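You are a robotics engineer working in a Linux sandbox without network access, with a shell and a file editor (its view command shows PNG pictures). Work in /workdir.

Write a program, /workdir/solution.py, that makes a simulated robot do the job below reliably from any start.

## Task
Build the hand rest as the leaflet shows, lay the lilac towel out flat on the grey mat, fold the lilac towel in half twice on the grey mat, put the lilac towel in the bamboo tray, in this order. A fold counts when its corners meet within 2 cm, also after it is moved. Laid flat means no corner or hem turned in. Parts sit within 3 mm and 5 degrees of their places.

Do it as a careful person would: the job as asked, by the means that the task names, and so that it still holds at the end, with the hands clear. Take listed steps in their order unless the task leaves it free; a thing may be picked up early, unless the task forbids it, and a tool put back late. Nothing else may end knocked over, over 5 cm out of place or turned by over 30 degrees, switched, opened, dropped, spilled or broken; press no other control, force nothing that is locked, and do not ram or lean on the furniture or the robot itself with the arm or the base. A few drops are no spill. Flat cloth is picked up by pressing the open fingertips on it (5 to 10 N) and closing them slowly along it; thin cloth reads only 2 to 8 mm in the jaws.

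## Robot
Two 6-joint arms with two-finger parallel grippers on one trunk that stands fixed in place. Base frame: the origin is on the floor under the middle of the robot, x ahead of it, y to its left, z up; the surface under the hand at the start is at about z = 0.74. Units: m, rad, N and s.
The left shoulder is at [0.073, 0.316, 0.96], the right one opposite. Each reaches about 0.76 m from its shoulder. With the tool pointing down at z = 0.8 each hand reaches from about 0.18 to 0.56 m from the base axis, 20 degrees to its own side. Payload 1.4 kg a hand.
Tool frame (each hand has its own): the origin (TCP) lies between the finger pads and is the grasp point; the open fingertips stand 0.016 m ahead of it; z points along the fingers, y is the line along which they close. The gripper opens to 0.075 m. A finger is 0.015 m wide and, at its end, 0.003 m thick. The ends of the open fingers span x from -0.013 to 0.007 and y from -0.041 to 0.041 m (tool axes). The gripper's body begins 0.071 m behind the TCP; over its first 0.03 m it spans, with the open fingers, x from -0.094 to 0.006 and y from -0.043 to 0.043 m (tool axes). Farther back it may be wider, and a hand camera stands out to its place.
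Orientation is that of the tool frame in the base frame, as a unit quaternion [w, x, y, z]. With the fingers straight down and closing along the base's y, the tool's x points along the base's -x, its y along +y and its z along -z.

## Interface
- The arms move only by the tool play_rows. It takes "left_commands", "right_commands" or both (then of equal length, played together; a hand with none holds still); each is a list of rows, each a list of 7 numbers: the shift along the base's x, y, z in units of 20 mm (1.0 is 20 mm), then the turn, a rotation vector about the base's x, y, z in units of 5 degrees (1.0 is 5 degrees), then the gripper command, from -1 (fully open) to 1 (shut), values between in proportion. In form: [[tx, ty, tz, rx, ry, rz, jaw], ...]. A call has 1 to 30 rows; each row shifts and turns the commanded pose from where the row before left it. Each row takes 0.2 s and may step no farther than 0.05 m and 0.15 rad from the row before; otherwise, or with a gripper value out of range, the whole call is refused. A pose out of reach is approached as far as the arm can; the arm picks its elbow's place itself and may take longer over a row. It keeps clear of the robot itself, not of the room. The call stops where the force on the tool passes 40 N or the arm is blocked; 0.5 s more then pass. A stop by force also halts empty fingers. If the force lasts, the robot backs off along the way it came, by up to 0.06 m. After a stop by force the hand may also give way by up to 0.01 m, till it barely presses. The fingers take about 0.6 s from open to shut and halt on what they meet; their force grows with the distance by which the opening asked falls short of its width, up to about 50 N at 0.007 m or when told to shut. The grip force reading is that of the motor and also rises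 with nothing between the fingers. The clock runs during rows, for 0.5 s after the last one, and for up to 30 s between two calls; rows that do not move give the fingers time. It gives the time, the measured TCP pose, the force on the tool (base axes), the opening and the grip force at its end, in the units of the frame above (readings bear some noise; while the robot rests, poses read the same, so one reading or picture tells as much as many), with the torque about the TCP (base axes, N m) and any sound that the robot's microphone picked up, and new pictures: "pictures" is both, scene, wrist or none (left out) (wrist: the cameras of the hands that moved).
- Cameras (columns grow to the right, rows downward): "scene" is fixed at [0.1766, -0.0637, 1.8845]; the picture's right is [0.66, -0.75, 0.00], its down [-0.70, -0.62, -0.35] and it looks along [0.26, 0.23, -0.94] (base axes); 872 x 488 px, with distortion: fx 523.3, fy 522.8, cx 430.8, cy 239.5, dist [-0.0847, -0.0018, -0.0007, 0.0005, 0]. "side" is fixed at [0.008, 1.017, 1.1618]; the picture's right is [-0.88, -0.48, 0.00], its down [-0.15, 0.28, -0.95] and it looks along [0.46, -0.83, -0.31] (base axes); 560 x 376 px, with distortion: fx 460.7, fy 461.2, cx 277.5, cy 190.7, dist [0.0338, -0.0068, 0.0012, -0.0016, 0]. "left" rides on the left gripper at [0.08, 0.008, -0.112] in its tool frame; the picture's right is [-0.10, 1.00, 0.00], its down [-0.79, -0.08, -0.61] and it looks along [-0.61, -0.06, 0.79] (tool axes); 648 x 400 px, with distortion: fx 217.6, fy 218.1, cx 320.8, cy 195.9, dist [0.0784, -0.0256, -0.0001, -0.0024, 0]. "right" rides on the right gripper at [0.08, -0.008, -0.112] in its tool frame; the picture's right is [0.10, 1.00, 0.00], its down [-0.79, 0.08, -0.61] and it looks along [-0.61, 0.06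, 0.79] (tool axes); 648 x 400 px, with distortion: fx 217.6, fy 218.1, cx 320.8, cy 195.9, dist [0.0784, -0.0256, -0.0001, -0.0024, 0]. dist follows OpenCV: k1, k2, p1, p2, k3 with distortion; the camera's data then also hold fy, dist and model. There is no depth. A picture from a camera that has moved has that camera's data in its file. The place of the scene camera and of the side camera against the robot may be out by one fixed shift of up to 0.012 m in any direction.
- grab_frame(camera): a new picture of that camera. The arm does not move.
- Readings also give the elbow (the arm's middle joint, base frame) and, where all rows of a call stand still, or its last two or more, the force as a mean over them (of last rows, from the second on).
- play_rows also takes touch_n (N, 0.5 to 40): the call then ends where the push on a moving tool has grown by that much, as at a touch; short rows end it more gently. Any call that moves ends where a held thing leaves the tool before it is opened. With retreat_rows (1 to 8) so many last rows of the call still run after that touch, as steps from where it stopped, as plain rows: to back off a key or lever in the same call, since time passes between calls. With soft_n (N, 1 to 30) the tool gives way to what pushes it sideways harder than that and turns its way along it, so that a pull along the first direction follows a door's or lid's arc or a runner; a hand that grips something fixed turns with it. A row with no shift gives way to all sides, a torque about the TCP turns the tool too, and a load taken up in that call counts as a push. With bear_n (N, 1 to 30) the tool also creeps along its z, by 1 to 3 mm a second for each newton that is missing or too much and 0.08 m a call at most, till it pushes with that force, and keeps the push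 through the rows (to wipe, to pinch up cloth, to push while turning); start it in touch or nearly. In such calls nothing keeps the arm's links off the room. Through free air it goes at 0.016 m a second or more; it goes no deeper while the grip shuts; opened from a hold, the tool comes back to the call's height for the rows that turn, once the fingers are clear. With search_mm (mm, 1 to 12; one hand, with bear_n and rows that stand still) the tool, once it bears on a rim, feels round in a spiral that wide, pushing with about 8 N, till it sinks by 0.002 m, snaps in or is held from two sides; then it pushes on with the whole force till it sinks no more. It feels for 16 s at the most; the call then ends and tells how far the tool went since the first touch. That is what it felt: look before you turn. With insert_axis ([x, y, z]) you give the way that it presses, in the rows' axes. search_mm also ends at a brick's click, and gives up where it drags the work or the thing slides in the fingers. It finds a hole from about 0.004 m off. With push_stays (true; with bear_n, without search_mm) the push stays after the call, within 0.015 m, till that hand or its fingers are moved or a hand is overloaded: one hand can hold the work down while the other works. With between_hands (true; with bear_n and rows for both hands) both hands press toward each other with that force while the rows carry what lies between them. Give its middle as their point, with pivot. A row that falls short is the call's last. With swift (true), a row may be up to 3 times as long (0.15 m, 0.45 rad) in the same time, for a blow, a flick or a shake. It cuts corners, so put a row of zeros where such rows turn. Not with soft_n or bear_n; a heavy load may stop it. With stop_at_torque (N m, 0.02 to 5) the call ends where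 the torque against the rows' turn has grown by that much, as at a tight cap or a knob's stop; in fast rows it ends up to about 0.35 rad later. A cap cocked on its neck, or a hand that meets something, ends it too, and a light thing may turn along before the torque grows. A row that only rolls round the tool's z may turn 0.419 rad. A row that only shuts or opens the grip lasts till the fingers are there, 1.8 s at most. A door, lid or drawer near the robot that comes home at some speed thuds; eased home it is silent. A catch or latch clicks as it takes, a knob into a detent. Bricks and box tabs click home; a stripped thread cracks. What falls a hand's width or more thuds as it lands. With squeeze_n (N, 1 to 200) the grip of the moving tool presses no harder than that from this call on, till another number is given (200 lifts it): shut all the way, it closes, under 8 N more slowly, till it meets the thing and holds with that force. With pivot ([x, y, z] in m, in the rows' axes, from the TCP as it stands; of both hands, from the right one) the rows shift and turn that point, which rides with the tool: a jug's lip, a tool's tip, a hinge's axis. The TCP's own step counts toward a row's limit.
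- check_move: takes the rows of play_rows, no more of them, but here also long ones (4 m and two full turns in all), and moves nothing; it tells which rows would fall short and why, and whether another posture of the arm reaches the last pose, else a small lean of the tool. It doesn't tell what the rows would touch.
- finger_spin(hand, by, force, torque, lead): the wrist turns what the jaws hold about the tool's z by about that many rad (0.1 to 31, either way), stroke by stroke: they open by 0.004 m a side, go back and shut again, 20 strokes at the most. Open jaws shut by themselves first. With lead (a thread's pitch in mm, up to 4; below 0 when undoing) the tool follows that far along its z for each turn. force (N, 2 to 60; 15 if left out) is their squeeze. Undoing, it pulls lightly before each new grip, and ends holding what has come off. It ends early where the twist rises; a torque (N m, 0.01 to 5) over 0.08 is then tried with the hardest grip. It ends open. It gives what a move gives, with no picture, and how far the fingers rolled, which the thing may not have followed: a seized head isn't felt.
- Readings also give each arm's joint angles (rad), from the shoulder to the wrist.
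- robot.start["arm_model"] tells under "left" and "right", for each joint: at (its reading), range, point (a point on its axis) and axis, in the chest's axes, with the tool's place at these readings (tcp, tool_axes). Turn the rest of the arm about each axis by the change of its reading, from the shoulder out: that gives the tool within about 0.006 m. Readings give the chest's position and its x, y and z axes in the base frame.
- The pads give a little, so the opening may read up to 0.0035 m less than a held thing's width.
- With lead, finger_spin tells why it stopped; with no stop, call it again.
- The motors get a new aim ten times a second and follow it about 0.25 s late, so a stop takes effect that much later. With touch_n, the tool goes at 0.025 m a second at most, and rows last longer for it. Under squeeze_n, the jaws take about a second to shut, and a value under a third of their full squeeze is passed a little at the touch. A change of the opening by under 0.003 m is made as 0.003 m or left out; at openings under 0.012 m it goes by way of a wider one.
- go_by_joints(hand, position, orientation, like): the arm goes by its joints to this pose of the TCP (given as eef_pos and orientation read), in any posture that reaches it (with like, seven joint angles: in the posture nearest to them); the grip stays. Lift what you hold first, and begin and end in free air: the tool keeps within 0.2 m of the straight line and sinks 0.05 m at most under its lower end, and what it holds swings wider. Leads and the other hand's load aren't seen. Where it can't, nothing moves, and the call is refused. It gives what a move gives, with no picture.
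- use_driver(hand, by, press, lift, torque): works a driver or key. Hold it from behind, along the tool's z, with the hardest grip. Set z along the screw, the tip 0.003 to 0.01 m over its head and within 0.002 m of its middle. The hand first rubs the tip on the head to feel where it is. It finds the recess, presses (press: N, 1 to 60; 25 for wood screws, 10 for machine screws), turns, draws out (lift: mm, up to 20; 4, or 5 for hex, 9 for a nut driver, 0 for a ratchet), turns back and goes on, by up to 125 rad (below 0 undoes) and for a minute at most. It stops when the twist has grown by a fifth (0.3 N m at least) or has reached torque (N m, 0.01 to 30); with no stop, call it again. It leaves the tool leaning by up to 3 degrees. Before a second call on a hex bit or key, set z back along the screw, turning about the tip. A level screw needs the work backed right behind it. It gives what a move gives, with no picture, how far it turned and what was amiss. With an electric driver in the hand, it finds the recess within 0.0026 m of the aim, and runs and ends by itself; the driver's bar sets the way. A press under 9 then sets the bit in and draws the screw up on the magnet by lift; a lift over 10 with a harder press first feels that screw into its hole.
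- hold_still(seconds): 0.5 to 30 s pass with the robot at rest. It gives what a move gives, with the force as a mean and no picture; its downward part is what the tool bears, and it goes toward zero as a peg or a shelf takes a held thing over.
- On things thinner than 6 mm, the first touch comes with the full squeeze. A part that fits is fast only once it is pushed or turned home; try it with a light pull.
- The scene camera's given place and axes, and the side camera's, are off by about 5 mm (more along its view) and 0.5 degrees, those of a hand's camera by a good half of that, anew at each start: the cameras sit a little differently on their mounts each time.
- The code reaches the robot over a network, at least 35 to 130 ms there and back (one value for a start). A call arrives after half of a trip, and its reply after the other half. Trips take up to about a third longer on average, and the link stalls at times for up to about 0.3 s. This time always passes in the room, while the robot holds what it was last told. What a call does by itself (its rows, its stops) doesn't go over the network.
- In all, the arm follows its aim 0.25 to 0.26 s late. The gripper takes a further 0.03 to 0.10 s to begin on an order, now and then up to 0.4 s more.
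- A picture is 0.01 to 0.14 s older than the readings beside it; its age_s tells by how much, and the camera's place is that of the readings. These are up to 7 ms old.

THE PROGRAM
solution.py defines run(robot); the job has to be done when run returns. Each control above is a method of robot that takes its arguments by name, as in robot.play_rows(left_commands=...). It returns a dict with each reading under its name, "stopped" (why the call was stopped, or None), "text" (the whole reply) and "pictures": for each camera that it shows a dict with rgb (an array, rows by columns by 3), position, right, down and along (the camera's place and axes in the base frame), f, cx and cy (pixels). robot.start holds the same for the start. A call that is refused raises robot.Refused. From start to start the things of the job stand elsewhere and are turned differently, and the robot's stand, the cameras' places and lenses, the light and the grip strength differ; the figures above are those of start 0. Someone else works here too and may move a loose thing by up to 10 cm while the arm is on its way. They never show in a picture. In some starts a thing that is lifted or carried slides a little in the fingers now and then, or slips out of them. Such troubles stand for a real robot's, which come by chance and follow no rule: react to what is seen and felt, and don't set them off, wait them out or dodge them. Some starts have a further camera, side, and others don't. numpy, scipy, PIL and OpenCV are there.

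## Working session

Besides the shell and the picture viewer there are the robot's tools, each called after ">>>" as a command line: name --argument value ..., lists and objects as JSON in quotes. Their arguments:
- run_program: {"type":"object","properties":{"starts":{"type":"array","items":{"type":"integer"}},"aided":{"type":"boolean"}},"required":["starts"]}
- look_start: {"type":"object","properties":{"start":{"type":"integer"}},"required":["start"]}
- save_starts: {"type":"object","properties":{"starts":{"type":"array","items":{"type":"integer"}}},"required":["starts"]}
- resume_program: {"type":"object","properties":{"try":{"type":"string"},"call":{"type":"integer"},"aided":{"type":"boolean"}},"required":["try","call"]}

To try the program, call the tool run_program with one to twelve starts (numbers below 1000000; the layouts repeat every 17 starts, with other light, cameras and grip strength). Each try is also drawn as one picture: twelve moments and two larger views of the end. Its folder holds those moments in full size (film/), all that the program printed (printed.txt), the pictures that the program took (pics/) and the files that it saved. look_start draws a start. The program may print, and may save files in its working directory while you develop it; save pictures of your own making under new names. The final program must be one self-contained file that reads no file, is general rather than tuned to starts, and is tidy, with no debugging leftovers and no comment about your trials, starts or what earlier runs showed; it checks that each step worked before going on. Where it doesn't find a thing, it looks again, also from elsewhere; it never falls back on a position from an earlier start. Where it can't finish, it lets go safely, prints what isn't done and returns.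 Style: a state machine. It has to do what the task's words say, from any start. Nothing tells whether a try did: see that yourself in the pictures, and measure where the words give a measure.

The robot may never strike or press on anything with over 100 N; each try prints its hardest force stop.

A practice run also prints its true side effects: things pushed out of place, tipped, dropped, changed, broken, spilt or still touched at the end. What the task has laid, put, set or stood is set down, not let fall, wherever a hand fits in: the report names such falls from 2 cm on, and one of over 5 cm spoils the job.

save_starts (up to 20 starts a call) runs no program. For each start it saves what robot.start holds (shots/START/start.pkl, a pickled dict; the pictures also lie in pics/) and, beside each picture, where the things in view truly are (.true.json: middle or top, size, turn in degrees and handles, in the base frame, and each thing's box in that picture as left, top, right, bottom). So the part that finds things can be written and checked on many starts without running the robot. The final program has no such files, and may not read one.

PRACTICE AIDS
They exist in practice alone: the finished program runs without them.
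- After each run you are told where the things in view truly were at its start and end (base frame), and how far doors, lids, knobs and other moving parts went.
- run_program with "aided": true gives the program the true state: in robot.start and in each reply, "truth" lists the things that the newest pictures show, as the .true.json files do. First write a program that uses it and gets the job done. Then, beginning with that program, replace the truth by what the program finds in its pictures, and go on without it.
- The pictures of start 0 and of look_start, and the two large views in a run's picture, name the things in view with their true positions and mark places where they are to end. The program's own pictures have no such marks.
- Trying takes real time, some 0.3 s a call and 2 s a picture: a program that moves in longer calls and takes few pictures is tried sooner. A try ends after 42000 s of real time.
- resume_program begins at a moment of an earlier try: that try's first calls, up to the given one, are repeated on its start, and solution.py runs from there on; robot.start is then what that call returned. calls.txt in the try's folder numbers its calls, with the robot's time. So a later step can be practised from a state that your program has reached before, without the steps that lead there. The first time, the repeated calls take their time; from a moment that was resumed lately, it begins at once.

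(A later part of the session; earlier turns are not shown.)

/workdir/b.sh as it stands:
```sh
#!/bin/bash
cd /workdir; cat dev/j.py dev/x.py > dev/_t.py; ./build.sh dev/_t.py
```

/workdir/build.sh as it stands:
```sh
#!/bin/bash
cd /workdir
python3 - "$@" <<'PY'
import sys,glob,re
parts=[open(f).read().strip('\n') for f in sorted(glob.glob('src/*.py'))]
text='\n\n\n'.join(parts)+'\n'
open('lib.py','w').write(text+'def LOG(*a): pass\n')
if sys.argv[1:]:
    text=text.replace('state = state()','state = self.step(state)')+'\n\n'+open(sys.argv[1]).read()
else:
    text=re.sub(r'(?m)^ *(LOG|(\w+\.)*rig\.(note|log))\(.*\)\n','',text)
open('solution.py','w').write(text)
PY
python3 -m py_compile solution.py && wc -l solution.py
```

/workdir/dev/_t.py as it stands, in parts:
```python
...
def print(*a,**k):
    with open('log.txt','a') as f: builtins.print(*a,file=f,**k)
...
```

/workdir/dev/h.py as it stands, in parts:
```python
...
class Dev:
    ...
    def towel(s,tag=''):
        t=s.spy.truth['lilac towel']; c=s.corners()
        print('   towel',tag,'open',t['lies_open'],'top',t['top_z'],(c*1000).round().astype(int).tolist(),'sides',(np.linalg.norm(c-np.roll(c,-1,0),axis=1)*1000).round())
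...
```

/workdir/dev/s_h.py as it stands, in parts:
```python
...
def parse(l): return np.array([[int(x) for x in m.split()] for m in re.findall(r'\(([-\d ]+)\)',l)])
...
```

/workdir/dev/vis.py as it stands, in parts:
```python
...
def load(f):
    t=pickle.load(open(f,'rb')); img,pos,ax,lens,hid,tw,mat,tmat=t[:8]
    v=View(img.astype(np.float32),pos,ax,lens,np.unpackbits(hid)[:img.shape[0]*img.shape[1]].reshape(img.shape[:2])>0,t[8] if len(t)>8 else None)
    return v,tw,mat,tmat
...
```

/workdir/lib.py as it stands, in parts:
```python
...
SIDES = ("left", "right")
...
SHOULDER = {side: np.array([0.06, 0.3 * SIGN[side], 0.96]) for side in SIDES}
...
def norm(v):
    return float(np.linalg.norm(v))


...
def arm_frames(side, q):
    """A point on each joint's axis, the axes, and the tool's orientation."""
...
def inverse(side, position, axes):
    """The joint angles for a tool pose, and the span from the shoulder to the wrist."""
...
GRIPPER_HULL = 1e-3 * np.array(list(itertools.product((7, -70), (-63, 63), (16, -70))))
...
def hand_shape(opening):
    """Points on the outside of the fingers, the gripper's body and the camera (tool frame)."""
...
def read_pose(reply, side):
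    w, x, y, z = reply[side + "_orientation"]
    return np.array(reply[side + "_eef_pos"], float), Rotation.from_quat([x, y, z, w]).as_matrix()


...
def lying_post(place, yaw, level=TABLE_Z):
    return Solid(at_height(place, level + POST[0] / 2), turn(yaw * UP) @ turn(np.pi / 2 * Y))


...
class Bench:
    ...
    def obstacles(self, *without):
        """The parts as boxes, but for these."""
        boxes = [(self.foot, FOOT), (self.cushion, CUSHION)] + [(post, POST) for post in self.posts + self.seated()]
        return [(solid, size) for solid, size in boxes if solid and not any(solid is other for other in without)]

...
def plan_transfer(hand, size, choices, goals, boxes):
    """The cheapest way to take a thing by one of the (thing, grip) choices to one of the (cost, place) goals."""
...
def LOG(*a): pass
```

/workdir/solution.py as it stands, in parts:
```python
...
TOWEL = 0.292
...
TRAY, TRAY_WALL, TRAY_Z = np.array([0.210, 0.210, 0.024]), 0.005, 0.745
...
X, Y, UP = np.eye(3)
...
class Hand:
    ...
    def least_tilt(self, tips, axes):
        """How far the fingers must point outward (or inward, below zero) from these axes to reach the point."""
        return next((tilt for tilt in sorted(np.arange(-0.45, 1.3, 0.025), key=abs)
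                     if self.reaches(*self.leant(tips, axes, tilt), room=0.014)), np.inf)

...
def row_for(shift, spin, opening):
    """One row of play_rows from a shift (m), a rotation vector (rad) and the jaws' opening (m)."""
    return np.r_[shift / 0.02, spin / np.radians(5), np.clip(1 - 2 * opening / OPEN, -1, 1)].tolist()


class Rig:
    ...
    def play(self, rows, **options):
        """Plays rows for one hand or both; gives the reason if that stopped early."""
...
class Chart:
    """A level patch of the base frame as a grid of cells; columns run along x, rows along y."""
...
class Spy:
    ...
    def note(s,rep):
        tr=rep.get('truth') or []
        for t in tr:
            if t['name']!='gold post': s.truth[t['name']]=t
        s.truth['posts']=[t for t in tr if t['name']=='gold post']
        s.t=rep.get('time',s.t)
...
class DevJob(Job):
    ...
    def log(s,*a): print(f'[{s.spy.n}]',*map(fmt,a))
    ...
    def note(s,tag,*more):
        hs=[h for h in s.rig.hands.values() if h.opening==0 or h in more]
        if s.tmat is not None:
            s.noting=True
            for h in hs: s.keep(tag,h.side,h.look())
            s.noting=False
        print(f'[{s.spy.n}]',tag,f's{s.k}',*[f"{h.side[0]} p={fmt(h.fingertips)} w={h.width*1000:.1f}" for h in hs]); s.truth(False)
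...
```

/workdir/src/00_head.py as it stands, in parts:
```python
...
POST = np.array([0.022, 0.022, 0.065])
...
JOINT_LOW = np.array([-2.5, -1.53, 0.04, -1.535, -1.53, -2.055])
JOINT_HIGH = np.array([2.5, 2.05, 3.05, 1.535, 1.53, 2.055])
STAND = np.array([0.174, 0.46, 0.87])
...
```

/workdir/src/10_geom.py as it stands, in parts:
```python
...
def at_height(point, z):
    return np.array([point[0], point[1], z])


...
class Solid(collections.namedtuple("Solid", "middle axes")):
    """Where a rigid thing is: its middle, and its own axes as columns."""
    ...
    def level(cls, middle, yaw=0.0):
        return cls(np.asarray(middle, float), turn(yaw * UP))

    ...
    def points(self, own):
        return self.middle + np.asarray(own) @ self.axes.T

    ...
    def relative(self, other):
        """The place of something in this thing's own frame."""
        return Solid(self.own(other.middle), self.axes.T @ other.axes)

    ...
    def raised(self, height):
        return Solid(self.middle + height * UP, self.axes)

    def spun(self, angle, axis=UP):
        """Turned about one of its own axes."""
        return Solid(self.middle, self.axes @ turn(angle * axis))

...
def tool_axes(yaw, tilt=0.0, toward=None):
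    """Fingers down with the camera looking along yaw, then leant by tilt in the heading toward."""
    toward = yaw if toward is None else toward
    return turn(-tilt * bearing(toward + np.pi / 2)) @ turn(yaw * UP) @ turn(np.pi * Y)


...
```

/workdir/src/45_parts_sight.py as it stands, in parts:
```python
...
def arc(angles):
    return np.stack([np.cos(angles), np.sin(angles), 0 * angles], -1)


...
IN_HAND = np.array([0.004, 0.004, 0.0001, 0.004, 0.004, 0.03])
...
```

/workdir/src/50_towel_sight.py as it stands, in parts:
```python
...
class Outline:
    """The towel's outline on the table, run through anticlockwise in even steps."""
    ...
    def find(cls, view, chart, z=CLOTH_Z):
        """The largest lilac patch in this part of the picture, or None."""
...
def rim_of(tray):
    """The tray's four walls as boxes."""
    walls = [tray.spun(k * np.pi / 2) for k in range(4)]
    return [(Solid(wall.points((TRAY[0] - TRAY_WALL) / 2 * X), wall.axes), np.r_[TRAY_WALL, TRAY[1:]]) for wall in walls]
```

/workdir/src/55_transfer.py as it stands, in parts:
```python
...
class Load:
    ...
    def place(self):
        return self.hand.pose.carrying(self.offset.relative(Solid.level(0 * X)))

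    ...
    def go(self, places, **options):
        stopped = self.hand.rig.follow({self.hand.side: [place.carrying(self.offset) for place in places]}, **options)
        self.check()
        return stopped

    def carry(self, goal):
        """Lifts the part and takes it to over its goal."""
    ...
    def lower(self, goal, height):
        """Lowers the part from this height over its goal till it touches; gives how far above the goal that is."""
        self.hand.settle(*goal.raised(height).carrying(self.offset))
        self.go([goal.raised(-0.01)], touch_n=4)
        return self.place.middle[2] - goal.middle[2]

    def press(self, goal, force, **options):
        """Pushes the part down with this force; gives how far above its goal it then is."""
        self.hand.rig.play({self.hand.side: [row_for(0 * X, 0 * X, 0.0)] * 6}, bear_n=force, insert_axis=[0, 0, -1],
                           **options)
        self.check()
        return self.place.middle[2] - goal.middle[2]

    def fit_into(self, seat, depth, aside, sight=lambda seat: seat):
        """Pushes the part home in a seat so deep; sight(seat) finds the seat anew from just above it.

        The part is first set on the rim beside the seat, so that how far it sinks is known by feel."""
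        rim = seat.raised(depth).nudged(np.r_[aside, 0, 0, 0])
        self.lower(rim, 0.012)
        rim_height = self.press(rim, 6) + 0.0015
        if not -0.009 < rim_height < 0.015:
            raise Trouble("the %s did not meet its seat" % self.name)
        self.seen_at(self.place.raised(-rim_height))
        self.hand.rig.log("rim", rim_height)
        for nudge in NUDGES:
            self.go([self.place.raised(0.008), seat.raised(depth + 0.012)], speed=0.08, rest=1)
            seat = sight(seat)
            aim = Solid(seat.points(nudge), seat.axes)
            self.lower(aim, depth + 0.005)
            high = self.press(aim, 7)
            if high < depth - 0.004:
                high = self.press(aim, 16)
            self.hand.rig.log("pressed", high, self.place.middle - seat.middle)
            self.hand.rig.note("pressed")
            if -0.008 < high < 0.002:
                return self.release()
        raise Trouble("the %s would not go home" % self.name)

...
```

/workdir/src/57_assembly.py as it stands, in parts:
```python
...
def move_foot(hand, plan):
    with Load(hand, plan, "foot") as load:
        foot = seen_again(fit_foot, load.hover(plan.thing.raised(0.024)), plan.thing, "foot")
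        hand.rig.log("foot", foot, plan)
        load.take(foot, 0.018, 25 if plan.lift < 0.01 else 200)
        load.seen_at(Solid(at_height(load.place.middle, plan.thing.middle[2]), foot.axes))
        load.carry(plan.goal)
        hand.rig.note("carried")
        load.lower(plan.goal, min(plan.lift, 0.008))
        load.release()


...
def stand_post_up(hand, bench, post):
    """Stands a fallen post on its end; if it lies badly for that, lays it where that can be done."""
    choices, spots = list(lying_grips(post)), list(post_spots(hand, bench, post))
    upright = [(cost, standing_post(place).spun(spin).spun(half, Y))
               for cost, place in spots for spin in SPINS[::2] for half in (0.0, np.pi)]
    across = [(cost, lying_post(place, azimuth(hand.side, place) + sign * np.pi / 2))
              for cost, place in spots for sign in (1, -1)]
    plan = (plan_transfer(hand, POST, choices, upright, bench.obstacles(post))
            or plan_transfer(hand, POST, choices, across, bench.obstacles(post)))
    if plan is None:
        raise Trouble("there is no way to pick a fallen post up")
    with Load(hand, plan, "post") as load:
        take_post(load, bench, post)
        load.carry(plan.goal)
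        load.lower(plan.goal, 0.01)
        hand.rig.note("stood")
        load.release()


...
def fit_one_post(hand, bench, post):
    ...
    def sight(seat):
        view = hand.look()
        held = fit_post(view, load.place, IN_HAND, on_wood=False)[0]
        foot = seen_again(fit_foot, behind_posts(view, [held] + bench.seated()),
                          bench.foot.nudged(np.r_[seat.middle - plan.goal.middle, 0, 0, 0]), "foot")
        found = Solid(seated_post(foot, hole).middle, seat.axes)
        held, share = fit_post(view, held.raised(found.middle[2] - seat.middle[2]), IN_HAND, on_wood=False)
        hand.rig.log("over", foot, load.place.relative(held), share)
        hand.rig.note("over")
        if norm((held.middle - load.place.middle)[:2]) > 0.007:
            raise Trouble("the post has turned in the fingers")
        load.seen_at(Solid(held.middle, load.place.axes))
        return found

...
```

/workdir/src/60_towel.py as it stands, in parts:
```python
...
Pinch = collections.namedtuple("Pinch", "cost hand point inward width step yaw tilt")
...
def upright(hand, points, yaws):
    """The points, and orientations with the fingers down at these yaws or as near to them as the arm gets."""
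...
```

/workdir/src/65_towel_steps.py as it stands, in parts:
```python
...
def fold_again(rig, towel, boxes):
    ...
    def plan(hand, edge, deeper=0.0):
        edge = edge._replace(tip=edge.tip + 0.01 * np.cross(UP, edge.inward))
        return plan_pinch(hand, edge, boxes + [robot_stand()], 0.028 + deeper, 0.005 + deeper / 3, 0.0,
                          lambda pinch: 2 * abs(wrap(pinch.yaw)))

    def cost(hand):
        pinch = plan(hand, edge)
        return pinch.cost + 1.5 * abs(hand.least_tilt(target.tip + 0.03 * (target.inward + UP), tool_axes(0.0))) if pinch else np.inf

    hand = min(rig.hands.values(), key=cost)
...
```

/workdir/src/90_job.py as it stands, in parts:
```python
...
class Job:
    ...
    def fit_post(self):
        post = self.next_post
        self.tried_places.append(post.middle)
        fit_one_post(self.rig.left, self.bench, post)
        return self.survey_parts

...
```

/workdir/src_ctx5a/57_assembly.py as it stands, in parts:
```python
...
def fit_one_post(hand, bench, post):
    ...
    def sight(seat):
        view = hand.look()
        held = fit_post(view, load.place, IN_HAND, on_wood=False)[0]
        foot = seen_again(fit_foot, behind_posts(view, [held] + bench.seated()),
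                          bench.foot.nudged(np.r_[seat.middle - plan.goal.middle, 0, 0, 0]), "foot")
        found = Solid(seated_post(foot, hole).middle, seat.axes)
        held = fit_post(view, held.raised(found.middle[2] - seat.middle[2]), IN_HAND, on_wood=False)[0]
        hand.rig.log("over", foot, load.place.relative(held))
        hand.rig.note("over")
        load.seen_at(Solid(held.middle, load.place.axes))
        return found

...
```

```bash
cd /workdir && cat > dev/s_b.py <<'E'
from vis import *
import re
B=[];OK=[]
for d in glob.glob('/workdir/runs/0[78]*_start*/texts.txt'):
    for b in open(d).read().split('\n--- '):
        for side in SIDES:
            m=re.search(side+r'_eef_pos: (.*)',b); m2=re.search(side+r'_orientation: (.*)',b)
            if not m or not m2 or side+'_commands' not in b: continue
            p,A=read_pose({side+'_eef_pos':eval(m[1]),side+'_orientation':eval(m2[1])},side)
            if norm((p-SHOULDER[side])[:2])>0.3: continue
            q,span=inverse(side,p,A); pts=arm_frames(side,q)[0]; H=p+hand_shape(0.05)@A.T; cam=H[-8:]
            hull=p+GRIPPER_HULL@A.T
            row=np.r_[p,span,q[1:5],np.linalg.norm((cam-SHOULDER[side])[:,:2],axis=1).min(),cam[:,0].min(),cam[:,2].min(),hull[:,0].min(),np.linalg.norm((H[:-8]-SHOULDER[side])[:,:2],axis=1).min()]
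            n=int(re.search(side+r"_commands': (\d+)",b)[1])
            l=[l for l in b.split('\n') if l.startswith(side+' hand out of reach') and "robot's body" in l]
            if l and re.search(r'row %d:'%n,l[0]): B.append(row)
            elif not l: OK.append(row)
B=np.unique(np.round(B,3),axis=0); OK=np.array(OK); print(len(B),len(OK))
seen=[]
for r in B:
    if all(norm(r[:3]-s[:3])>0.01 for s in seen): seen.append(r); print(r)
print('ok'); 
for k in (3,8,12): print(k,OK[np.argsort(OK[:,k])[:4]])
E
python3 dev/s_b.py 2>&1 | cut -c1-130 | head -50
```

```text
19 6435
[0.215 0.109 0.759 0.23  0.342 2.459 0.362 0.028 0.249 0.14  0.86  0.162 0.179]
[ 0.22  -0.332  0.76   0.176  0.197  2.687  0.252  0.084  0.099  0.131  0.861  0.173  0.115]
[ 0.228 -0.167  0.76   0.252  0.403  2.362  0.422  0.092  0.121  0.14   0.86   0.178  0.206]
[0.239 0.15  0.76  0.212 0.283 2.537 0.25  0.022 0.203 0.145 0.858 0.189 0.164]
[ 0.24  -0.077  0.758  0.26   0.41   2.329  0.394  0.037  0.293  0.163  0.855  0.183  0.211]
[ 0.258 -0.21   0.758  0.24   0.367  2.414  0.343  0.096  0.118  0.154  0.853  0.221  0.208]
[0.267 0.131 0.792 0.242 0.218 2.406 0.409 0.074 0.237 0.28  0.879 0.175 0.195]
[0.277 0.1   0.808 0.265 0.238 2.304 0.523 0.014 0.29  0.315 0.906 0.181 0.217]
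ok
3 [[ 0.295  0.312  0.812  0.155 -0.177  2.772  0.019 -0.066  0.086  0.146  0.848  0.242  0.147]
 [ 0.295  0.312  0.814  0.156 -0.184  2.77   0.026 -0.07   0.086  0.146  0.849  0.242  0.147]
 [ 0.227 -0.338  0.759  0.156  0.171  2.77   0.104  0.213  0.096  0.127  0.855  0.17   0.11 ]
 [ 0.228 -0.34   0.759  0.156  0.173  2.769  0.098  0.223  0.096  0.128  0.855  0.171  0.112]]
8 [[ 0.295  0.312  0.812  0.155 -0.177  2.772  0.019 -0.066  0.086  0.146  0.848  0.242  0.147]
 [ 0.295  0.312  0.814  0.156 -0.184  2.77   0.026 -0.07   0.086  0.146  0.849  0.242  0.147]
 [ 0.296  0.312  0.814  0.157 -0.187  2.767  0.032 -0.07   0.087  0.146  0.85   0.242  0.147]
 [ 0.295  0.31   0.814  0.158 -0.183  2.762  0.04  -0.066  0.087  0.147  0.851  0.243  0.148]]
12 [[ 0.226 -0.337  0.759  0.157  0.172  2.767  0.112  0.209  0.096  0.128  0.855  0.169  0.11 ]
 [ 0.227 -0.338  0.759  0.156  0.171  2.77   0.104  0.213  0.096  0.127  0.855  0.17   0.11 ]
 [ 0.227 -0.337  0.772  0.159  0.088  2.758  0.195  0.208  0.096  0.128  0.868  0.17   0.111]
 [ 0.22  -0.329  0.759  0.174  0.194  2.697  0.246  0.079  0.104  0.134  0.86   0.17   0.111]]
```

```bash
cd /workdir && python3 - <<'E'
import sys; sys.path.insert(0,'dev'); from ed import *
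sub('src/00_head.py','2.05, 3.05, 1.535','2.05, 2.83, 1.535')
sub('src/57_assembly.py','across = [(cost, lying_post(','across = [(cost + 0.6, lying_post(','''    plan = (plan_transfer(hand, POST, choices, upright, bench.obstacles(post))
            or plan_transfer(hand, POST, choices, across, bench.obstacles(post)))
''','''    plan = plan_transfer(hand, POST, choices, upright + across, bench.obstacles(post))
''')
E
grep -n "JOINT_HIGH" src/*.py | cut -c1-150; ./b.sh
```

```text
src/00_head.py:36:JOINT_HIGH = np.array([2.5, 2.05, 2.83, 1.535, 1.53, 2.055])
src/30_rig.py:118:        if span > 0.502 or np.any(q < JOINT_LOW + margin) or np.any(q > JOINT_HIGH - margin):
2542 solution.py
```

>>> resume_program --try "082_start92" --call 174 --aided true

```text
start 92: the program ran to its end; ended at 446 s after 114 calls; force stops 0; side effects: none; picture: runs/084_start92/film.png
truly, at the start (base frame, m): hand rest foot middle [0.443, 0.247, 0.749], turned -165.0 degrees; wrist cushion middle [0.509, 0.427, 0.76], turned 13.0 degrees; gold post middle [0.282, 0.334, 0.772], turned 173.0 degrees; gold post middle [0.312, 0.422, 0.772], turned 31.0 degrees; gold post middle [0.301, 0.253, 0.772], turned -93.0 degrees; lilac towel middle [0.416, -0.357, 0.761], its own corners [[0.507, -0.294, 0.743], [0.453, -0.402, 0.743], [0.451, -0.466, 0.748], [0.314, -0.263, 0.75]], 32% lying open; grey mat top [0.462, 0.0, 0.741], turned -90.0 degrees; tray top [0.627, -0.33, 0.745], turned -90.0 degrees
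truly, at the end (base frame, m): hand rest foot middle [0.462, 0.314, 0.749], turned 180.0 degrees; wrist cushion middle [0.462, 0.314, 0.821], turned 0.0 degrees; gold post middle [0.392, 0.315, 0.779], turned -157.0 degrees; gold post middle [0.461, 0.314, 0.779], turned 7.0 degrees; gold post middle [0.532, 0.314, 0.779], turned -113.0 degrees; lilac towel middle [0.416, -0.357, 0.761], its own corners [[0.507, -0.294, 0.743], [0.453, -0.402, 0.743], [0.451, -0.466, 0.748], [0.314, -0.263, 0.75]], 32% lying open; grey mat top [0.462, 0.0, 0.741], turned -90.0 degrees; tray top [0.627, -0.33, 0.745], turned -90.0 degrees
```

>>> resume_program --try "081_start71" --call 67 --aided true

```text
start 71: the program ran to its end; ended at 374 s after 185 calls; force stops 0; side effects: none; picture: runs/085_start71/film.png
truly, at the start (base frame, m): hand rest foot middle [0.641, 0.435, 0.749], turned 78.0 degrees; wrist cushion middle [0.494, 0.513, 0.76], turned 64.0 degrees; gold post middle [0.383, 0.397, 0.772], turned -6.0 degrees; gold post middle [0.342, 0.414, 0.772], turned 12.0 degrees; gold post middle [0.388, 0.564, 0.772], turned -144.0 degrees; lilac towel middle [0.442, -0.239, 0.759], its own corners [[0.511, -0.144, 0.743], [0.48, -0.274, 0.743], [0.515, -0.323, 0.746], [0.297, -0.2, 0.75]], 35% lying open; grey mat top [0.512, 0.1, 0.741], turned -90.0 degrees; tray top [0.677, -0.23, 0.745], turned -90.0 degrees
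truly, at the end (base frame, m): hand rest foot middle [0.478, 0.457, 0.749], turned 144.0 degrees; wrist cushion middle [0.477, 0.457, 0.821], turned -35.0 degrees; gold post middle [0.534, 0.416, 0.779], turned -81.0 degrees; gold post middle [0.42, 0.498, 0.779], turned 18.0 degrees; gold post middle [0.477, 0.457, 0.779], turned -163.0 degrees; lilac towel middle [0.442, -0.239, 0.759], its own corners [[0.511, -0.144, 0.743], [0.48, -0.274, 0.743], [0.515, -0.323, 0.746], [0.297, -0.2, 0.75]], 35% lying open; grey mat top [0.512, 0.1, 0.741], turned -90.0 degrees; tray top [0.677, -0.23, 0.745], turned -90.0 degrees
```

```bash
cd /workdir && grep -v "recover\|^   s\|survey" runs/085_start71/log.txt | cut -c1-170 | head -22; grep "^[a-z]\|^== [sf][ti]" runs/084_start92/log.txt | cut -c1-100; ./build.sh; awk 'length>120 {print FILENAME": "FNR": "$0}' src/*.py | cut -c1-190; cat src/10_geom.py src/40_calib.py | grep -n "^def \|^class \|^[A-Z_]* *=" | cut -c1-70 | tr '\n' ';' | head -c 300
```

```text
resumed /workdir/my/state/71_109.8.pkl 109.8
     T st foot(626 532 749)y79t0 cushion(483 241 761)y49t0 (379 393 772)t0 (337 410 772)t0 (383 560 772)t0
== place_foot call 80 t=109.8 real=3
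[82] share foot 0.839 (1 0 1)
[82] foot <627.1 532.4 750.3 | 0.4 0.2 78.5> plan(from <626.4 532.3 749.0 | -0.0 -0.0 78.8> to <510.3 497.3 749.0 | -0.0 -0.0 78.8> lift 0.0 cost 0.65 w 0.0)
[86] took s2 l p=(630 533 754) w=0.0
     T st foot(626 532 749)y79t0 cushion(483 241 761)y49t0 (379 393 772)t0 (337 410 772)t0 (383 560 772)t0
[89] carried s3 l p=(515 497 753) w=0.0
     T st foot(621 530 749)y78t0 cushion(483 241 761)y49t0 (379 393 772)t0 (337 410 772)t0 (383 560 772)t0
     T st foot(621 530 749)y78t0 cushion(483 241 761)y49t0 (379 393 772)t0 (337 410 772)t0 (383 560 772)t0
== place_foot call 95 t=131.4 real=22
[97] share foot 0.818 (1 0 1)
[97] foot <622.8 530.9 750.1 | 0.4 -0.1 78.6> plan(from <621.7 530.5 749.0 | 0.0 -0.0 78.6> to <508.8 496.7 749.0 | 0.0 -0.0 78.6> lift 0.0 cost 0.60 w 0.0)
[105] took s5 l p=(627 533 755) w=0.0
     T st foot(621 530 749)y78t0 cushion(483 241 761)y49t0 (379 393 772)t0 (337 410 772)t0 (383 560 772)t0
[108] carried s6 l p=(512 497 752) w=0.0
     T st foot(610 526 749)y79t0 cushion(483 241 761)y49t0 (379 393 772)t0 (337 410 772)t0 (383 560 772)t0
     T st foot(610 526 749)y79t0 cushion(483 241 761)y49t0 (379 393 772)t0 (337 410 772)t0 (383 560 772)t0
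== place_foot call 116 t=158.4 real=45
[118] share foot 0.837 (0 1 1)
[118] foot <610.8 526.9 750.4 | 0.5 0.1 78.6> plan(from <610.5 526.4 749.0 | -0.0 -0.0 78.7> to <472.5 458.3 749.0 | 0.0 0.0 153.7> lift 0.004 cost 0.23 w 0.051)
[125] took s8 l p=(607 493 759) w=46.6
resumed /workdir/my/state/92_263.5.pkl 263.5
== stand_post call 175 t=263.5 real=2
== stand_post call 195 t=301.9 real=46
stand post: the post is not in the hand
== stand_post call 209 t=330.7 real=72
== fit_post call 226 t=362.4 real=103
== fit_cushion call 254 t=400.6 real=144
2401 solution.py
src/10_geom.py: 32:     return start + direction * np.cross(other_start - start, other_direction)[2] / np.cross(direction, other_direction)[2]
src/45_parts_sight.py: 84:     shifts = np.vstack([0 * X, 0.007 * arc(np.arange(6) * np.pi / 3), 0.005 * UP, -0.005 * UP, 0.008 * ray, -0.008 * ray])
src/50_towel_sight.py: 29:         drawn, shown = chart.drawn(view, z, np.dstack([tint[..., :2].min(2), tint[..., 0] - tint[..., 1], tint[..., 2]]))
src/50_towel_sight.py: 232:     return [(Solid(wall.points((TRAY[0] - TRAY_WALL) / 2 * X), wall.axes), np.r_[TRAY_WALL, TRAY[1:]]) for wall in walls]
src/57_assembly.py: 72:             spots.append((cost.min(), Solid.level(at_height(middles[cost.argmin()], thing.middle[2]), thing.yaw + twist)))
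src/57_assembly.py: 156:     cost = (10 * np.maximum(0, 0.06 - room) + 3 * np.abs(np.linalg.norm(points - SHOULDER[hand.side][:2], axis=1) - 0.37)
src/60_towel.py: 44:             pinch = Pinch(tilt + 1.5 * abs(off) + 0.05 * abs(roll), hand, point, inward, width, step, radial + roll, tilt)
src/60_towel.py: 192:         orientations.append(next((axes for axes in choices if -0.1 < hand.least_tilt(point, axes) < np.inf), choices[-1]))
src/65_towel_steps.py: 122:         carry(rig, {hand: upright(hand, np.vstack([np.linspace(here, at_height(here, top[2] - 0.1), 4)[1:], top]), pinch.yaw)})
src/65_towel_steps.py: 124:         points = np.vstack([np.linspace(top, here + 0.06 * UP, 5)[1:-1], np.linspace(here + 0.06 * UP, goal + 0.03 * UP, 5)])
src/65_towel_steps.py: 186:         return pinch.cost + 1.5 * abs(hand.least_tilt(target.tip + 0.03 * (target.inward + UP), tool_axes(0.0))) if pinch else np.inf
src/65_towel_steps.py: 231:                                      [-0.05, 0.0, 0.055], [0.0, 0.0, 0.045], [0.045, 0.002, 0.04], [0.08, 0.004, 0.03]]))
src/90_job.py: 137:         self.towel = towel = Outline.find(view, Chart(self.mat[:2] + [-0.32, -0.65], self.mat[:2] + [0.42, 0.35], 0.002))
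src/90_job.py: 159:         if corners is None or score < (0.001 if self.pulled else 0.04) or self.towel.area < 0.4 * TOWEL ** 2 and not self.pulled:
5:def norm(v):;9:def unit(v):;14:def wrap(angle, period=2 * np.pi):;18:def heading(v):;22:def bearing(angle):;26:def at_height(point, z):;30:def crossing(start, direction, other_start, other_direction):;35:def turn(vector):;40:def turn_between(start, end):;45:class Solid(collections.namedtuple("Soli
```

```bash
cd /workdir && cat > dev/lint.py <<'E'
import ast,collections,re
s=open('/workdir/solution.py').read(); t=ast.parse(s); words=collections.Counter(re.findall(r'\w+',s))
for n in ast.walk(t):
    if isinstance(n,(ast.FunctionDef,ast.ClassDef)) and words[n.name]<2 and not n.name.startswith('__'): print('unused',n.name)
    if isinstance(n,ast.FunctionDef):
        loads={x.id for x in ast.walk(n) if isinstance(x,ast.Name) and isinstance(x.ctx,ast.Load)}
        st={x.id for x in ast.walk(n) if isinstance(x,ast.Name) and isinstance(x.ctx,ast.Store)}|{a.arg for a in n.args.args}
        u=st-loads-{'_','self','cls'}
        if u: print(n.name,'unused locals',u)
for n in t.body:
    if isinstance(n,ast.Assign):
        for x in ast.walk(n.targets[0]):
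            if isinstance(x,ast.Name) and words[x.id]<2: print('unused const',x.id)
import builtins
defined={x.id for x in ast.walk(t) if isinstance(x,ast.Name) and isinstance(x.ctx,ast.Store)}|{n.name for n in ast.walk(t) if isinstance(n,(ast.FunctionDef,ast.ClassDef))}|{a.arg for a in ast.walk(t) if isinstance(a,ast.arg)}|set(dir(builtins))|{'np','cv2','ndimage','Rotation','collections','contextlib','functools','itertools','trouble'}
print('undefined',{x.id for x in ast.walk(t) if isinstance(x,ast.Name)}-defined)
for a in set(re.findall(r'self\.(\w+)',s)):
    if words[a]<2: print('attr',a)
E
python3 dev/lint.py; cat src/40_calib.py
```

```text
fit_one_post unused locals {'share'}
sight unused locals {'share'}
undefined set()
# ---------------------------------------------------------------------------------------------
# Calibration on the mat
# ---------------------------------------------------------------------------------------------

# Where a hand looks at the mat from: offset from its middle (for the left hand), yaw and tilt.
MAT_VIEWS = [(-0.08, 0.10, 0.24, 0.0, -0.3), (-0.08, -0.05, 0.12, -0.9, 0.0), (-0.12, 0.0, 0.20, -1.4, -0.2),
             (0.05, 0.12, 0.12, 0.0, 0.1), (0.05, 0.0, 0.14, 0.3, 0.45), (-0.05, 0.05, 0.12, 1.0, 0.0),
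             (0.0, 0.15, 0.20, 1.4, -0.1), (-0.05, 0.15, 0.11, -0.4, -0.3), (-0.05, 0.36, 0.16, -1.6, 0.0),
             (-0.1, 0.42, 0.20, -1.9, -0.1)]
SCENE_SPREAD = np.array([0.008, 0.008, 0.015, 0.009, 0.009, 0.009])


class Chart:
    """A level patch of the base frame as a grid of cells; columns run along x, rows along y."""

    def __init__(self, low, high, cell):
        self.low, self.cell = np.array(low[:2], float), cell
        columns, rows = np.ceil((np.array(high[:2]) - self.low) / cell).astype(int)
        self.shape = rows, columns
        self.points = self.low + cell * np.stack(np.meshgrid(np.arange(columns), np.arange(rows)), -1)

    @classmethod
    def around(cls, middle, half, cell):
        return cls(np.asarray(middle)[:2] - half, np.asarray(middle)[:2] + half, cell)

    def cells(self, points):
        return (np.asarray(points)[..., :2] - self.low) / self.cell

    def place(self, cells):
        return self.low + self.cell * np.asarray(cells, float)

    def under(self, points):
        """The cells within the convex hull of the points."""
        hull = cv2.convexHull(self.cells(points).round().astype(np.int32))
        return cv2.fillConvexPoly(np.zeros(self.shape, np.uint8), hull, 1) > 0

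    def drawn(self, view, z, image=None):
        """The picture laid onto this patch at height z, and which cells it shows."""
        pixels = view.pixels(np.dstack([self.points, np.full(self.shape, z)])).astype(np.float32)
        image = view.image if image is None else image.astype(np.float32)
        drawn = cv2.remap(image, pixels[..., 0], pixels[..., 1], cv2.INTER_LINEAR, borderMode=cv2.BORDER_REPLICATE)
        return drawn, view.shows(pixels)

    def best_rectangle(self, signal, size, band, yaws):
        """Where the signal is highest just inside such a rectangle against just outside: score, place, yaw."""
        reach = int(norm(size[:2]) / 2 / self.cell + band / self.cell) + 2
        grid = self.cell * np.stack(np.meshgrid(*[np.arange(-reach, reach + 1)] * 2), -1)
        best = -np.inf, None, None
        for yaw in yaws:
            beyond = (np.abs(grid @ turn(yaw * UP)[:2, :2]) - np.array(size[:2]) / 2).max(-1)
            inner, outer = (beyond < 0) & (beyond > -band), (beyond > 0) & (beyond < band)
            kernel = (inner / inner.sum() - outer / outer.sum()).astype(np.float32)
            score = cv2.filter2D(signal.astype(np.float32), -1, kernel, borderType=cv2.BORDER_REPLICATE)
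            cell = np.unravel_index(np.argmax(score), score.shape)
            best = max(best, (float(score[cell]), self.points[cell], float(yaw)), key=lambda found: found[0])
        return best


def warmth(image):
    return (image[..., 0] - image[..., 2]) / (image[..., 0] + image[..., 2] + 10)


def mat_signal(view):
    """Rises from the grey mat to the wooden table."""
    image = blur(view.image, 1.0)
    return (image[..., 0] - image[..., 2]) / np.median(image[~view.hidden])


def flat_outline(size, pose, step):
    """Points, outward normals and tangents of a level rectangle."""
    points, outward = rectangle(size, step)
    outward = outward @ turn(pose[3] * UP).T
    return placed(points, pose), outward, np.cross(UP, outward)


def find_mat(view):
    """The mat's pose in a scene picture and the camera's correction that goes with it, or None."""
    chart = Chart((0.05, -0.6), (0.95, 0.6), 0.005)
    image, _ = chart.drawn(view, MAT_Z, blur(view.image, 1.0))
    cool = -np.clip(warmth(image), -0.15, 0.3)
    _, middle, yaw = chart.best_rectangle(cool, MAT_SIZE, 0.02, np.radians(np.arange(-44, 46, 2)))
    signal = mat_signal(view)
    pose, _ = fit_outlines(lambda x: [(view, signal, *flat_outline(MAT_SIZE, x, 0.005))],
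                           [*middle, MAT_Z, yaw], [0.02, 0.02, 1e-6, 0.05], (6, 4), 0.03)
    outline = flat_outline(MAT_SIZE, pose, 0.005)
    change, share = fit_outlines(lambda x: [(view.nudged(x), signal, *outline)], np.zeros(6), SCENE_SPREAD,
                                 (4, 2), 0.03)
    return (pose, change) if share > 0.55 else None


def fit_mount(side, shots):
    """How the hand's camera sits off its mount, from the gripper's outline in its pictures."""
    poses = [(read_pose(reply, side), view) for view, reply in shots]
    position = np.mean([axes.T @ (view.position - tcp) for (tcp, axes), view in poses], 0)
    axes = Rotation.from_matrix([axes.T @ view.axes for (_, axes), view in poses]).mean().as_matrix()
    view = shots[0][0].standing(position, axes)
    signal = blur(np.log(10 + np.percentile([shot.image.mean(2) for shot, _ in shots], 75, axis=0)), 0.7)
    mirror = np.array([1.0, SIGN[side], 1.0])
    points = np.linspace(GRIPPER_EDGES[:, 0], GRIPPER_EDGES[:, 1], 12, axis=1).reshape(-1, 3) * mirror
    along = np.repeat(unit(GRIPPER_EDGES[:, 1] - GRIPPER_EDGES[:, 0]), 12, 0) * mirror
    outward = SIGN[side] * unit(np.cross(along, points - position))
    fits = [fit_outlines(lambda x: [(view.nudged(x), signal, points, outward, along)], [0, 0, depth, 0, 0, 0],
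                         MOUNT_SPREAD, (20, 12, 8, 4, 2), 0.03) for depth in (0.0, -0.007, 0.007)]
    first = max(fits, key=lambda fit: fit[1])[0]
    return fit_outlines(lambda x: [(view.nudged(x), signal, points, outward, along)], first * [1, 1, 1, 0, 0, 0],
                        MOUNT_SPREAD, (4, 2), 0.03)


def mat_border(view, mat):
    """Pixels on edges that have the mat's grey on one side and the table's wood on the other."""
    inside = view.pixels(placed(np.dstack(np.meshgrid(*[np.linspace(-0.14, 0.14, 15)] * 2, 0.0)).reshape(-1, 3), mat))
    inside = inside[view.shows(inside)]
    if len(inside) < 10:
        return np.zeros((0, 2))
    image = blur(view.image, 1.0)
    image /= np.median(sample(image, inside), 0) + 1
    signal = image[..., 0] - image[..., 2]
    slope = np.dstack([cv2.Sobel(signal, -1, 1, 0), cv2.Sobel(signal, -1, 0, 1)]) / 8
    pixels = np.argwhere(np.linalg.norm(slope, axis=2) > 0.05)[:, ::-1]
    normals = unit(slope[pixels[:, 1], pixels[:, 0]])
    edges, rise = steepest_rise(signal, pixels, normals, 1)
    grey, wood = sample(image, edges - 4 * normals), sample(image, edges + 4 * normals)
    keep = (rise > 0) & (np.linalg.norm(edges - pixels, axis=1) < 0.5) & view.shows(edges, 5)
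    keep &= (np.abs(np.log(grey.mean(1) + 1e-3)) < 0.4) & (np.ptp(grey, axis=1) < 0.15 * grey.mean(1))
    keep &= (wood[:, 0] > 1.4 * wood[:, 2]) & (2 * wood[:, 1] > 0.97 * (wood[:, 0] + wood[:, 2]))
    keep &= wood.mean(1) > 1.05 * grey.mean(1)
    local = (view.on_level(edges, MAT_Z) - mat[:3]) @ turn(mat[3] * UP)
    keep &= np.abs((np.abs(local[:, :2]) - np.array(MAT_SIZE) / 2).max(1)) < 0.08
    return edges[keep]


def fit_arm(hand, shots, mat):
    """The arm's errors that put the mat's border where it belongs in all of its pictures, and the share that fits."""
    corners = placed(np.array([[1, 1, 0], [-1, 1, 0], [-1, -1, 0], [1, -1, 0]]) * [*MAT_SIZE, 0] / 2, mat)
    parts = []
    for raw, reply in shots:
        border = mat_border(hand.corrected(raw, reply), mat)
        if len(border) > 30:
            view = raw.nudged(hand.mount)
            rays = view.rays(border[np.linspace(0, len(border) - 1, 150).astype(int)]) @ view.axes
            parts.append((Posture(hand.side, *read_pose(reply, hand.side)), view, rays))
    if len(parts) < 4:
        return hand.errors, 0.0

    def misses(x):
        out = []
        for posture, view, rays in parts:
            position, axes = posture.truly(x * ARM_SPREAD, view.position, view.axes)
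            planes = unit(np.cross(corners - position, np.roll(corners, -1, 0) - position))
            out.append((rays @ axes.T @ planes.T).max(1) * view.lens[0][0, 0])
        return np.concatenate(out)

    x = hand.errors / ARM_SPREAD
    for scale in (12, 12, 4, 4, 1.5, 0.7, 0.7):
        x = robust_step(misses, x, scale, 3.0)
    return x * ARM_SPREAD, float(np.mean(np.abs(misses(x)) < 1.5))


def calibrate(hand, mat):
    """Looks at the mat from many postures, and learns how the arm and its camera truly stand."""
    rig, sign, shots = hand.rig, SIGN[hand.side], []
    hand.opening = OPEN
    for dx, dy, dz, yaw, tilt in MAT_VIEWS:
        tips = mat[:3] + [dx, sign * dy, dz - TIP]
        axes = tool_axes(azimuth(hand.side, tips) + sign * yaw, tilt, azimuth(hand.side, tips))
        if tilt + hand.least_tilt(tips, axes) < 0.8:
            rig.follow({hand.side: hand.swing(*hand.route([tips], [axes])[0])})
            shots.append((rig.grab(hand.side), rig.reply))
    rig.park(hand)
    hand.mount, mount_share = fit_mount(hand.side, shots)
    hand.errors, arm_share = fit_arm(hand, shots, mat)
    rig.greys[hand.side] = mat_colour([hand.corrected(*shot) for shot in shots], mat)
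    LOG("cal", hand.side, len(shots), mount_share, arm_share)
    return min(mount_share, arm_share) > 0.7
```

```bash
cd /workdir && python3 - <<'E'
import sys; sys.path.insert(0,'dev'); from ed import *
sub('src/10_geom.py','''    return start + direction * np.cross(other_start - start, other_direction)[2] / np.cross(direction, other_direction)[2]''','''    along = np.cross(other_start - start, other_direction)[2] / np.cross(direction, other_direction)[2]
    return start + along * direction''')
sub('src/45_parts_sight.py','''np.vstack([0 * X, 0.007 * arc(np.arange(6) * np.pi / 3), 0.005 * UP, -0.005 * UP, 0.008 * ray, -0.008 * ray])''','''np.vstack([0 * X, 0.007 * arc(np.arange(6) * np.pi / 3),
                        0.005 * UP, -0.005 * UP, 0.008 * ray, -0.008 * ray])''')
sub('src/50_towel_sight.py','''        drawn, shown = chart.drawn(view, z, np.dstack([tint[..., :2].min(2), tint[..., 0] - tint[..., 1], tint[..., 2]]))
''','''        signals = np.dstack([tint[..., :2].min(2), tint[..., 0] - tint[..., 1], tint[..., 2]])
        drawn, shown = chart.drawn(view, z, signals)
''','''    walls = [tray.spun(k * np.pi / 2) for k in range(4)]
    return [(Solid(wall.points((TRAY[0] - TRAY_WALL) / 2 * X), wall.axes), np.r_[TRAY_WALL, TRAY[1:]]) for wall in walls]''','''    walls, size = [tray.spun(k * np.pi / 2) for k in range(4)], np.r_[TRAY_WALL, TRAY[1:]]
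    return [(Solid(wall.points((TRAY[0] - TRAY_WALL) / 2 * X), wall.axes), size) for wall in walls]''')
sub('src/57_assembly.py','''            spots.append((cost.min(), Solid.level(at_height(middles[cost.argmin()], thing.middle[2]), thing.yaw + twist)))''','''            middle = at_height(middles[cost.argmin()], thing.middle[2])
            spots.append((cost.min(), Solid.level(middle, thing.yaw + twist)))''',
'''    cost = (10 * np.maximum(0, 0.06 - room) + 3 * np.abs(np.linalg.norm(points - SHOULDER[hand.side][:2], axis=1) - 0.37)
''','''    reach = np.linalg.norm(points - SHOULDER[hand.side][:2], axis=1)
    cost = (10 * np.maximum(0, 0.06 - room) + 3 * np.abs(reach - 0.37)
''','''        held, share = fit_post(view, held.raised(found.middle[2] - seat.middle[2]), IN_HAND, on_wood=False)
        hand.rig.log("over", foot, load.place.relative(held), share)''','''        held = fit_post(view, held.raised(found.middle[2] - seat.middle[2]), IN_HAND, on_wood=False)[0]
        hand.rig.log("over", foot, load.place.relative(held))''',
'''        load.carry(plan.goal)
        hand.rig.note("carried")
        load.lower(plan.goal, min(plan.lift, 0.008))
''','''        if plan.lift:
            load.carry(plan.goal)
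            load.lower(plan.goal, min(plan.lift, 0.008))
        else:
            load.press(load.place, 8)
            load.go([Solid(at_height(plan.goal.middle, load.place.middle[2]), foot.axes)], speed=0.06, **bearing_down(8))
        hand.rig.note("carried")
''')
sub('src/55_transfer.py','''        self.hand.rig.play({self.hand.side: [row_for(0 * X, 0 * X, 0.0)] * 6}, bear_n=force, insert_axis=[0, 0, -1],
                           **options)
''','''        self.hand.rig.play({self.hand.side: [row_for(0 * X, 0 * X, 0.0)] * 6}, bear_n=force, insert_axis=[0, 0, -1])
''','def press(self, goal, force, **options):','def press(self, goal, force):','''    def fit_into(''','''    def drag(self, goal, force):
        """Slides the part over the table to its goal, bearing down on it all the way."""
        self.press(goal, force)
        self.go([Solid(at_height(goal.middle, self.place.middle[2]), self.place.axes)],
                speed=0.06, bear_n=force, insert_axis=[0, 0, -1])

    def fit_into(''')
sub('src/57_assembly.py','''            load.press(load.place, 8)
            load.go([Solid(at_height(plan.goal.middle, load.place.middle[2]), foot.axes)], speed=0.06, **bearing_down(8))
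''','''            load.drag(plan.goal, 8)
''')
sub('src/60_towel.py','''            pinch = Pinch(tilt + 1.5 * abs(off) + 0.05 * abs(roll), hand, point, inward, width, step, radial + roll, tilt)
''','''            awkward = tilt + 1.5 * abs(off) + 0.05 * abs(roll)
            pinch = Pinch(awkward, hand, point, inward, width, step, radial + roll, tilt)
''','''        orientations.append(next((axes for axes in choices if -0.1 < hand.least_tilt(point, axes) < np.inf), choices[-1]))
''','''        reached = (axes for axes in choices if -0.1 < hand.least_tilt(point, axes) < np.inf)
        orientations.append(next(reached, choices[-1]))
''')
sub('src/65_towel_steps.py','''        carry(rig, {hand: upright(hand, np.vstack([np.linspace(here, at_height(here, top[2] - 0.1), 4)[1:], top]), pinch.yaw)})
''','''        rise = np.vstack([np.linspace(here, at_height(here, top[2] - 0.1), 4)[1:], top])
        carry(rig, {hand: upright(hand, rise, pinch.yaw)})
''','''np.linspace(top, here + 0.06 * UP, 5)[1:-1], np.linspace(''','''np.linspace(top, here + 0.06 * UP, 5)[1:-1],
                            np.linspace(''','''        pinch = plan(hand, edge)
        return pinch.cost + 1.5 * abs(hand.least_tilt(target.tip + 0.03 * (target.inward + UP), tool_axes(0.0))) if pinch else np.inf
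''','''        pinch, end = plan(hand, edge), target.tip + 0.03 * (target.inward + UP)
        return pinch.cost + 1.5 * abs(hand.least_tilt(end, tool_axes(0.0))) if pinch else np.inf
''','''[-0.05, 0.0, 0.055], [0.0, 0.0, 0.045], [0.045, 0.002, 0.04], [0.08, 0.004, 0.03]]))''','''[-0.05, 0.0, 0.055], [0.0, 0.0, 0.045], [0.045, 0.002, 0.04],
                                     [0.08, 0.004, 0.03]]))''')
sub('src/90_job.py','''        self.towel = towel = Outline.find(view, Chart(self.mat[:2] + [-0.32, -0.65], self.mat[:2] + [0.42, 0.35], 0.002))
''','''        table = Chart(self.mat[:2] + [-0.32, -0.65], self.mat[:2] + [0.42, 0.35], 0.002)
        self.towel = towel = Outline.find(view, table)
''','''        if corners is None or score < (0.001 if self.pulled else 0.04) or self.towel.area < 0.4 * TOWEL ** 2 and not self.pulled:
''','''        is_promising = score >= 0.04 and self.towel.area >= 0.4 * TOWEL ** 2
        if not (is_promising or self.pulled and score >= 0.001):
''')
E
./build.sh; python3 dev/lint.py; awk 'length>120' solution.py; ./b.sh
```

```text
2421 solution.py
undefined set()
2562 solution.py
```

>>> resume_program --try "081_start71" --call 67 --aided true

```text
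start 71: the program ran to its end; ended at 314 s after 153 calls; force stops 0; side effects: none; picture: runs/086_start71/film.png
truly, at the start (base frame, m): hand rest foot middle [0.641, 0.435, 0.749], turned 78.0 degrees; wrist cushion middle [0.494, 0.513, 0.76], turned 64.0 degrees; gold post middle [0.383, 0.397, 0.772], turned -6.0 degrees; gold post middle [0.342, 0.414, 0.772], turned 12.0 degrees; gold post middle [0.388, 0.564, 0.772], turned -144.0 degrees; lilac towel middle [0.442, -0.239, 0.759], its own corners [[0.511, -0.144, 0.743], [0.48, -0.274, 0.743], [0.515, -0.323, 0.746], [0.297, -0.2, 0.75]], 35% lying open; grey mat top [0.512, 0.1, 0.741], turned -90.0 degrees; tray top [0.677, -0.23, 0.745], turned -90.0 degrees
truly, at the end (base frame, m): hand rest foot middle [0.461, 0.483, 0.749], turned 92.0 degrees; wrist cushion middle [0.462, 0.484, 0.821], turned 93.0 degrees; gold post middle [0.458, 0.553, 0.779], turned -26.0 degrees; gold post middle [0.461, 0.483, 0.779], turned 15.0 degrees; gold post middle [0.464, 0.413, 0.779], turned -168.0 degrees; lilac towel middle [0.442, -0.239, 0.759], its own corners [[0.511, -0.144, 0.743], [0.48, -0.274, 0.743], [0.515, -0.323, 0.746], [0.297, -0.2, 0.75]], 35% lying open; grey mat top [0.512, 0.1, 0.741], turned -90.0 degrees; tray top [0.677, -0.23, 0.745], turned -90.0 degrees
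```

```bash
cd /workdir && grep -v "recover\|^   s\|survey" runs/086_start71/log.txt | cut -c1-120 | sed -n 3,11p; grep -l CRASH runs/07[5-9]*/log.txt runs/08*/log.txt; ./build.sh; grep -c "LOG\|truth\|pickle" solution.py; cp solution.py my/clean_087.py
```

```text
== place_foot call 80 t=109.8 real=2
[82] share foot 0.836 (1 -0 1)
[82] foot <627.3 531.8 750.3 | 0.4 0.2 78.5> plan(from <626.4 532.3 749.0 | -0.0 -0.0 78.8> to <510.3 497.3 749.0 | -0.0
[90] took s2 l p=(632 532 756) w=0.0
     T st foot(626 532 749)y79t0 cushion(483 241 761)y49t0 (379 393 772)t0 (337 410 772)t0 (383 560 772)t0
[93] carried s3 l p=(553 512 752) w=0.0
     T st foot(554 511 749)y78t0 cushion(483 241 761)y49t0 (379 393 772)t0 (337 410 772)t0 (383 560 772)t0
     T st foot(536 504 749)y77t0 cushion(483 241 761)y49t0 (379 393 772)t0 (337 410 772)t0 (383 560 772)t0
== place_foot call 97 t=134.7 real=21
2421 solution.py
0
```

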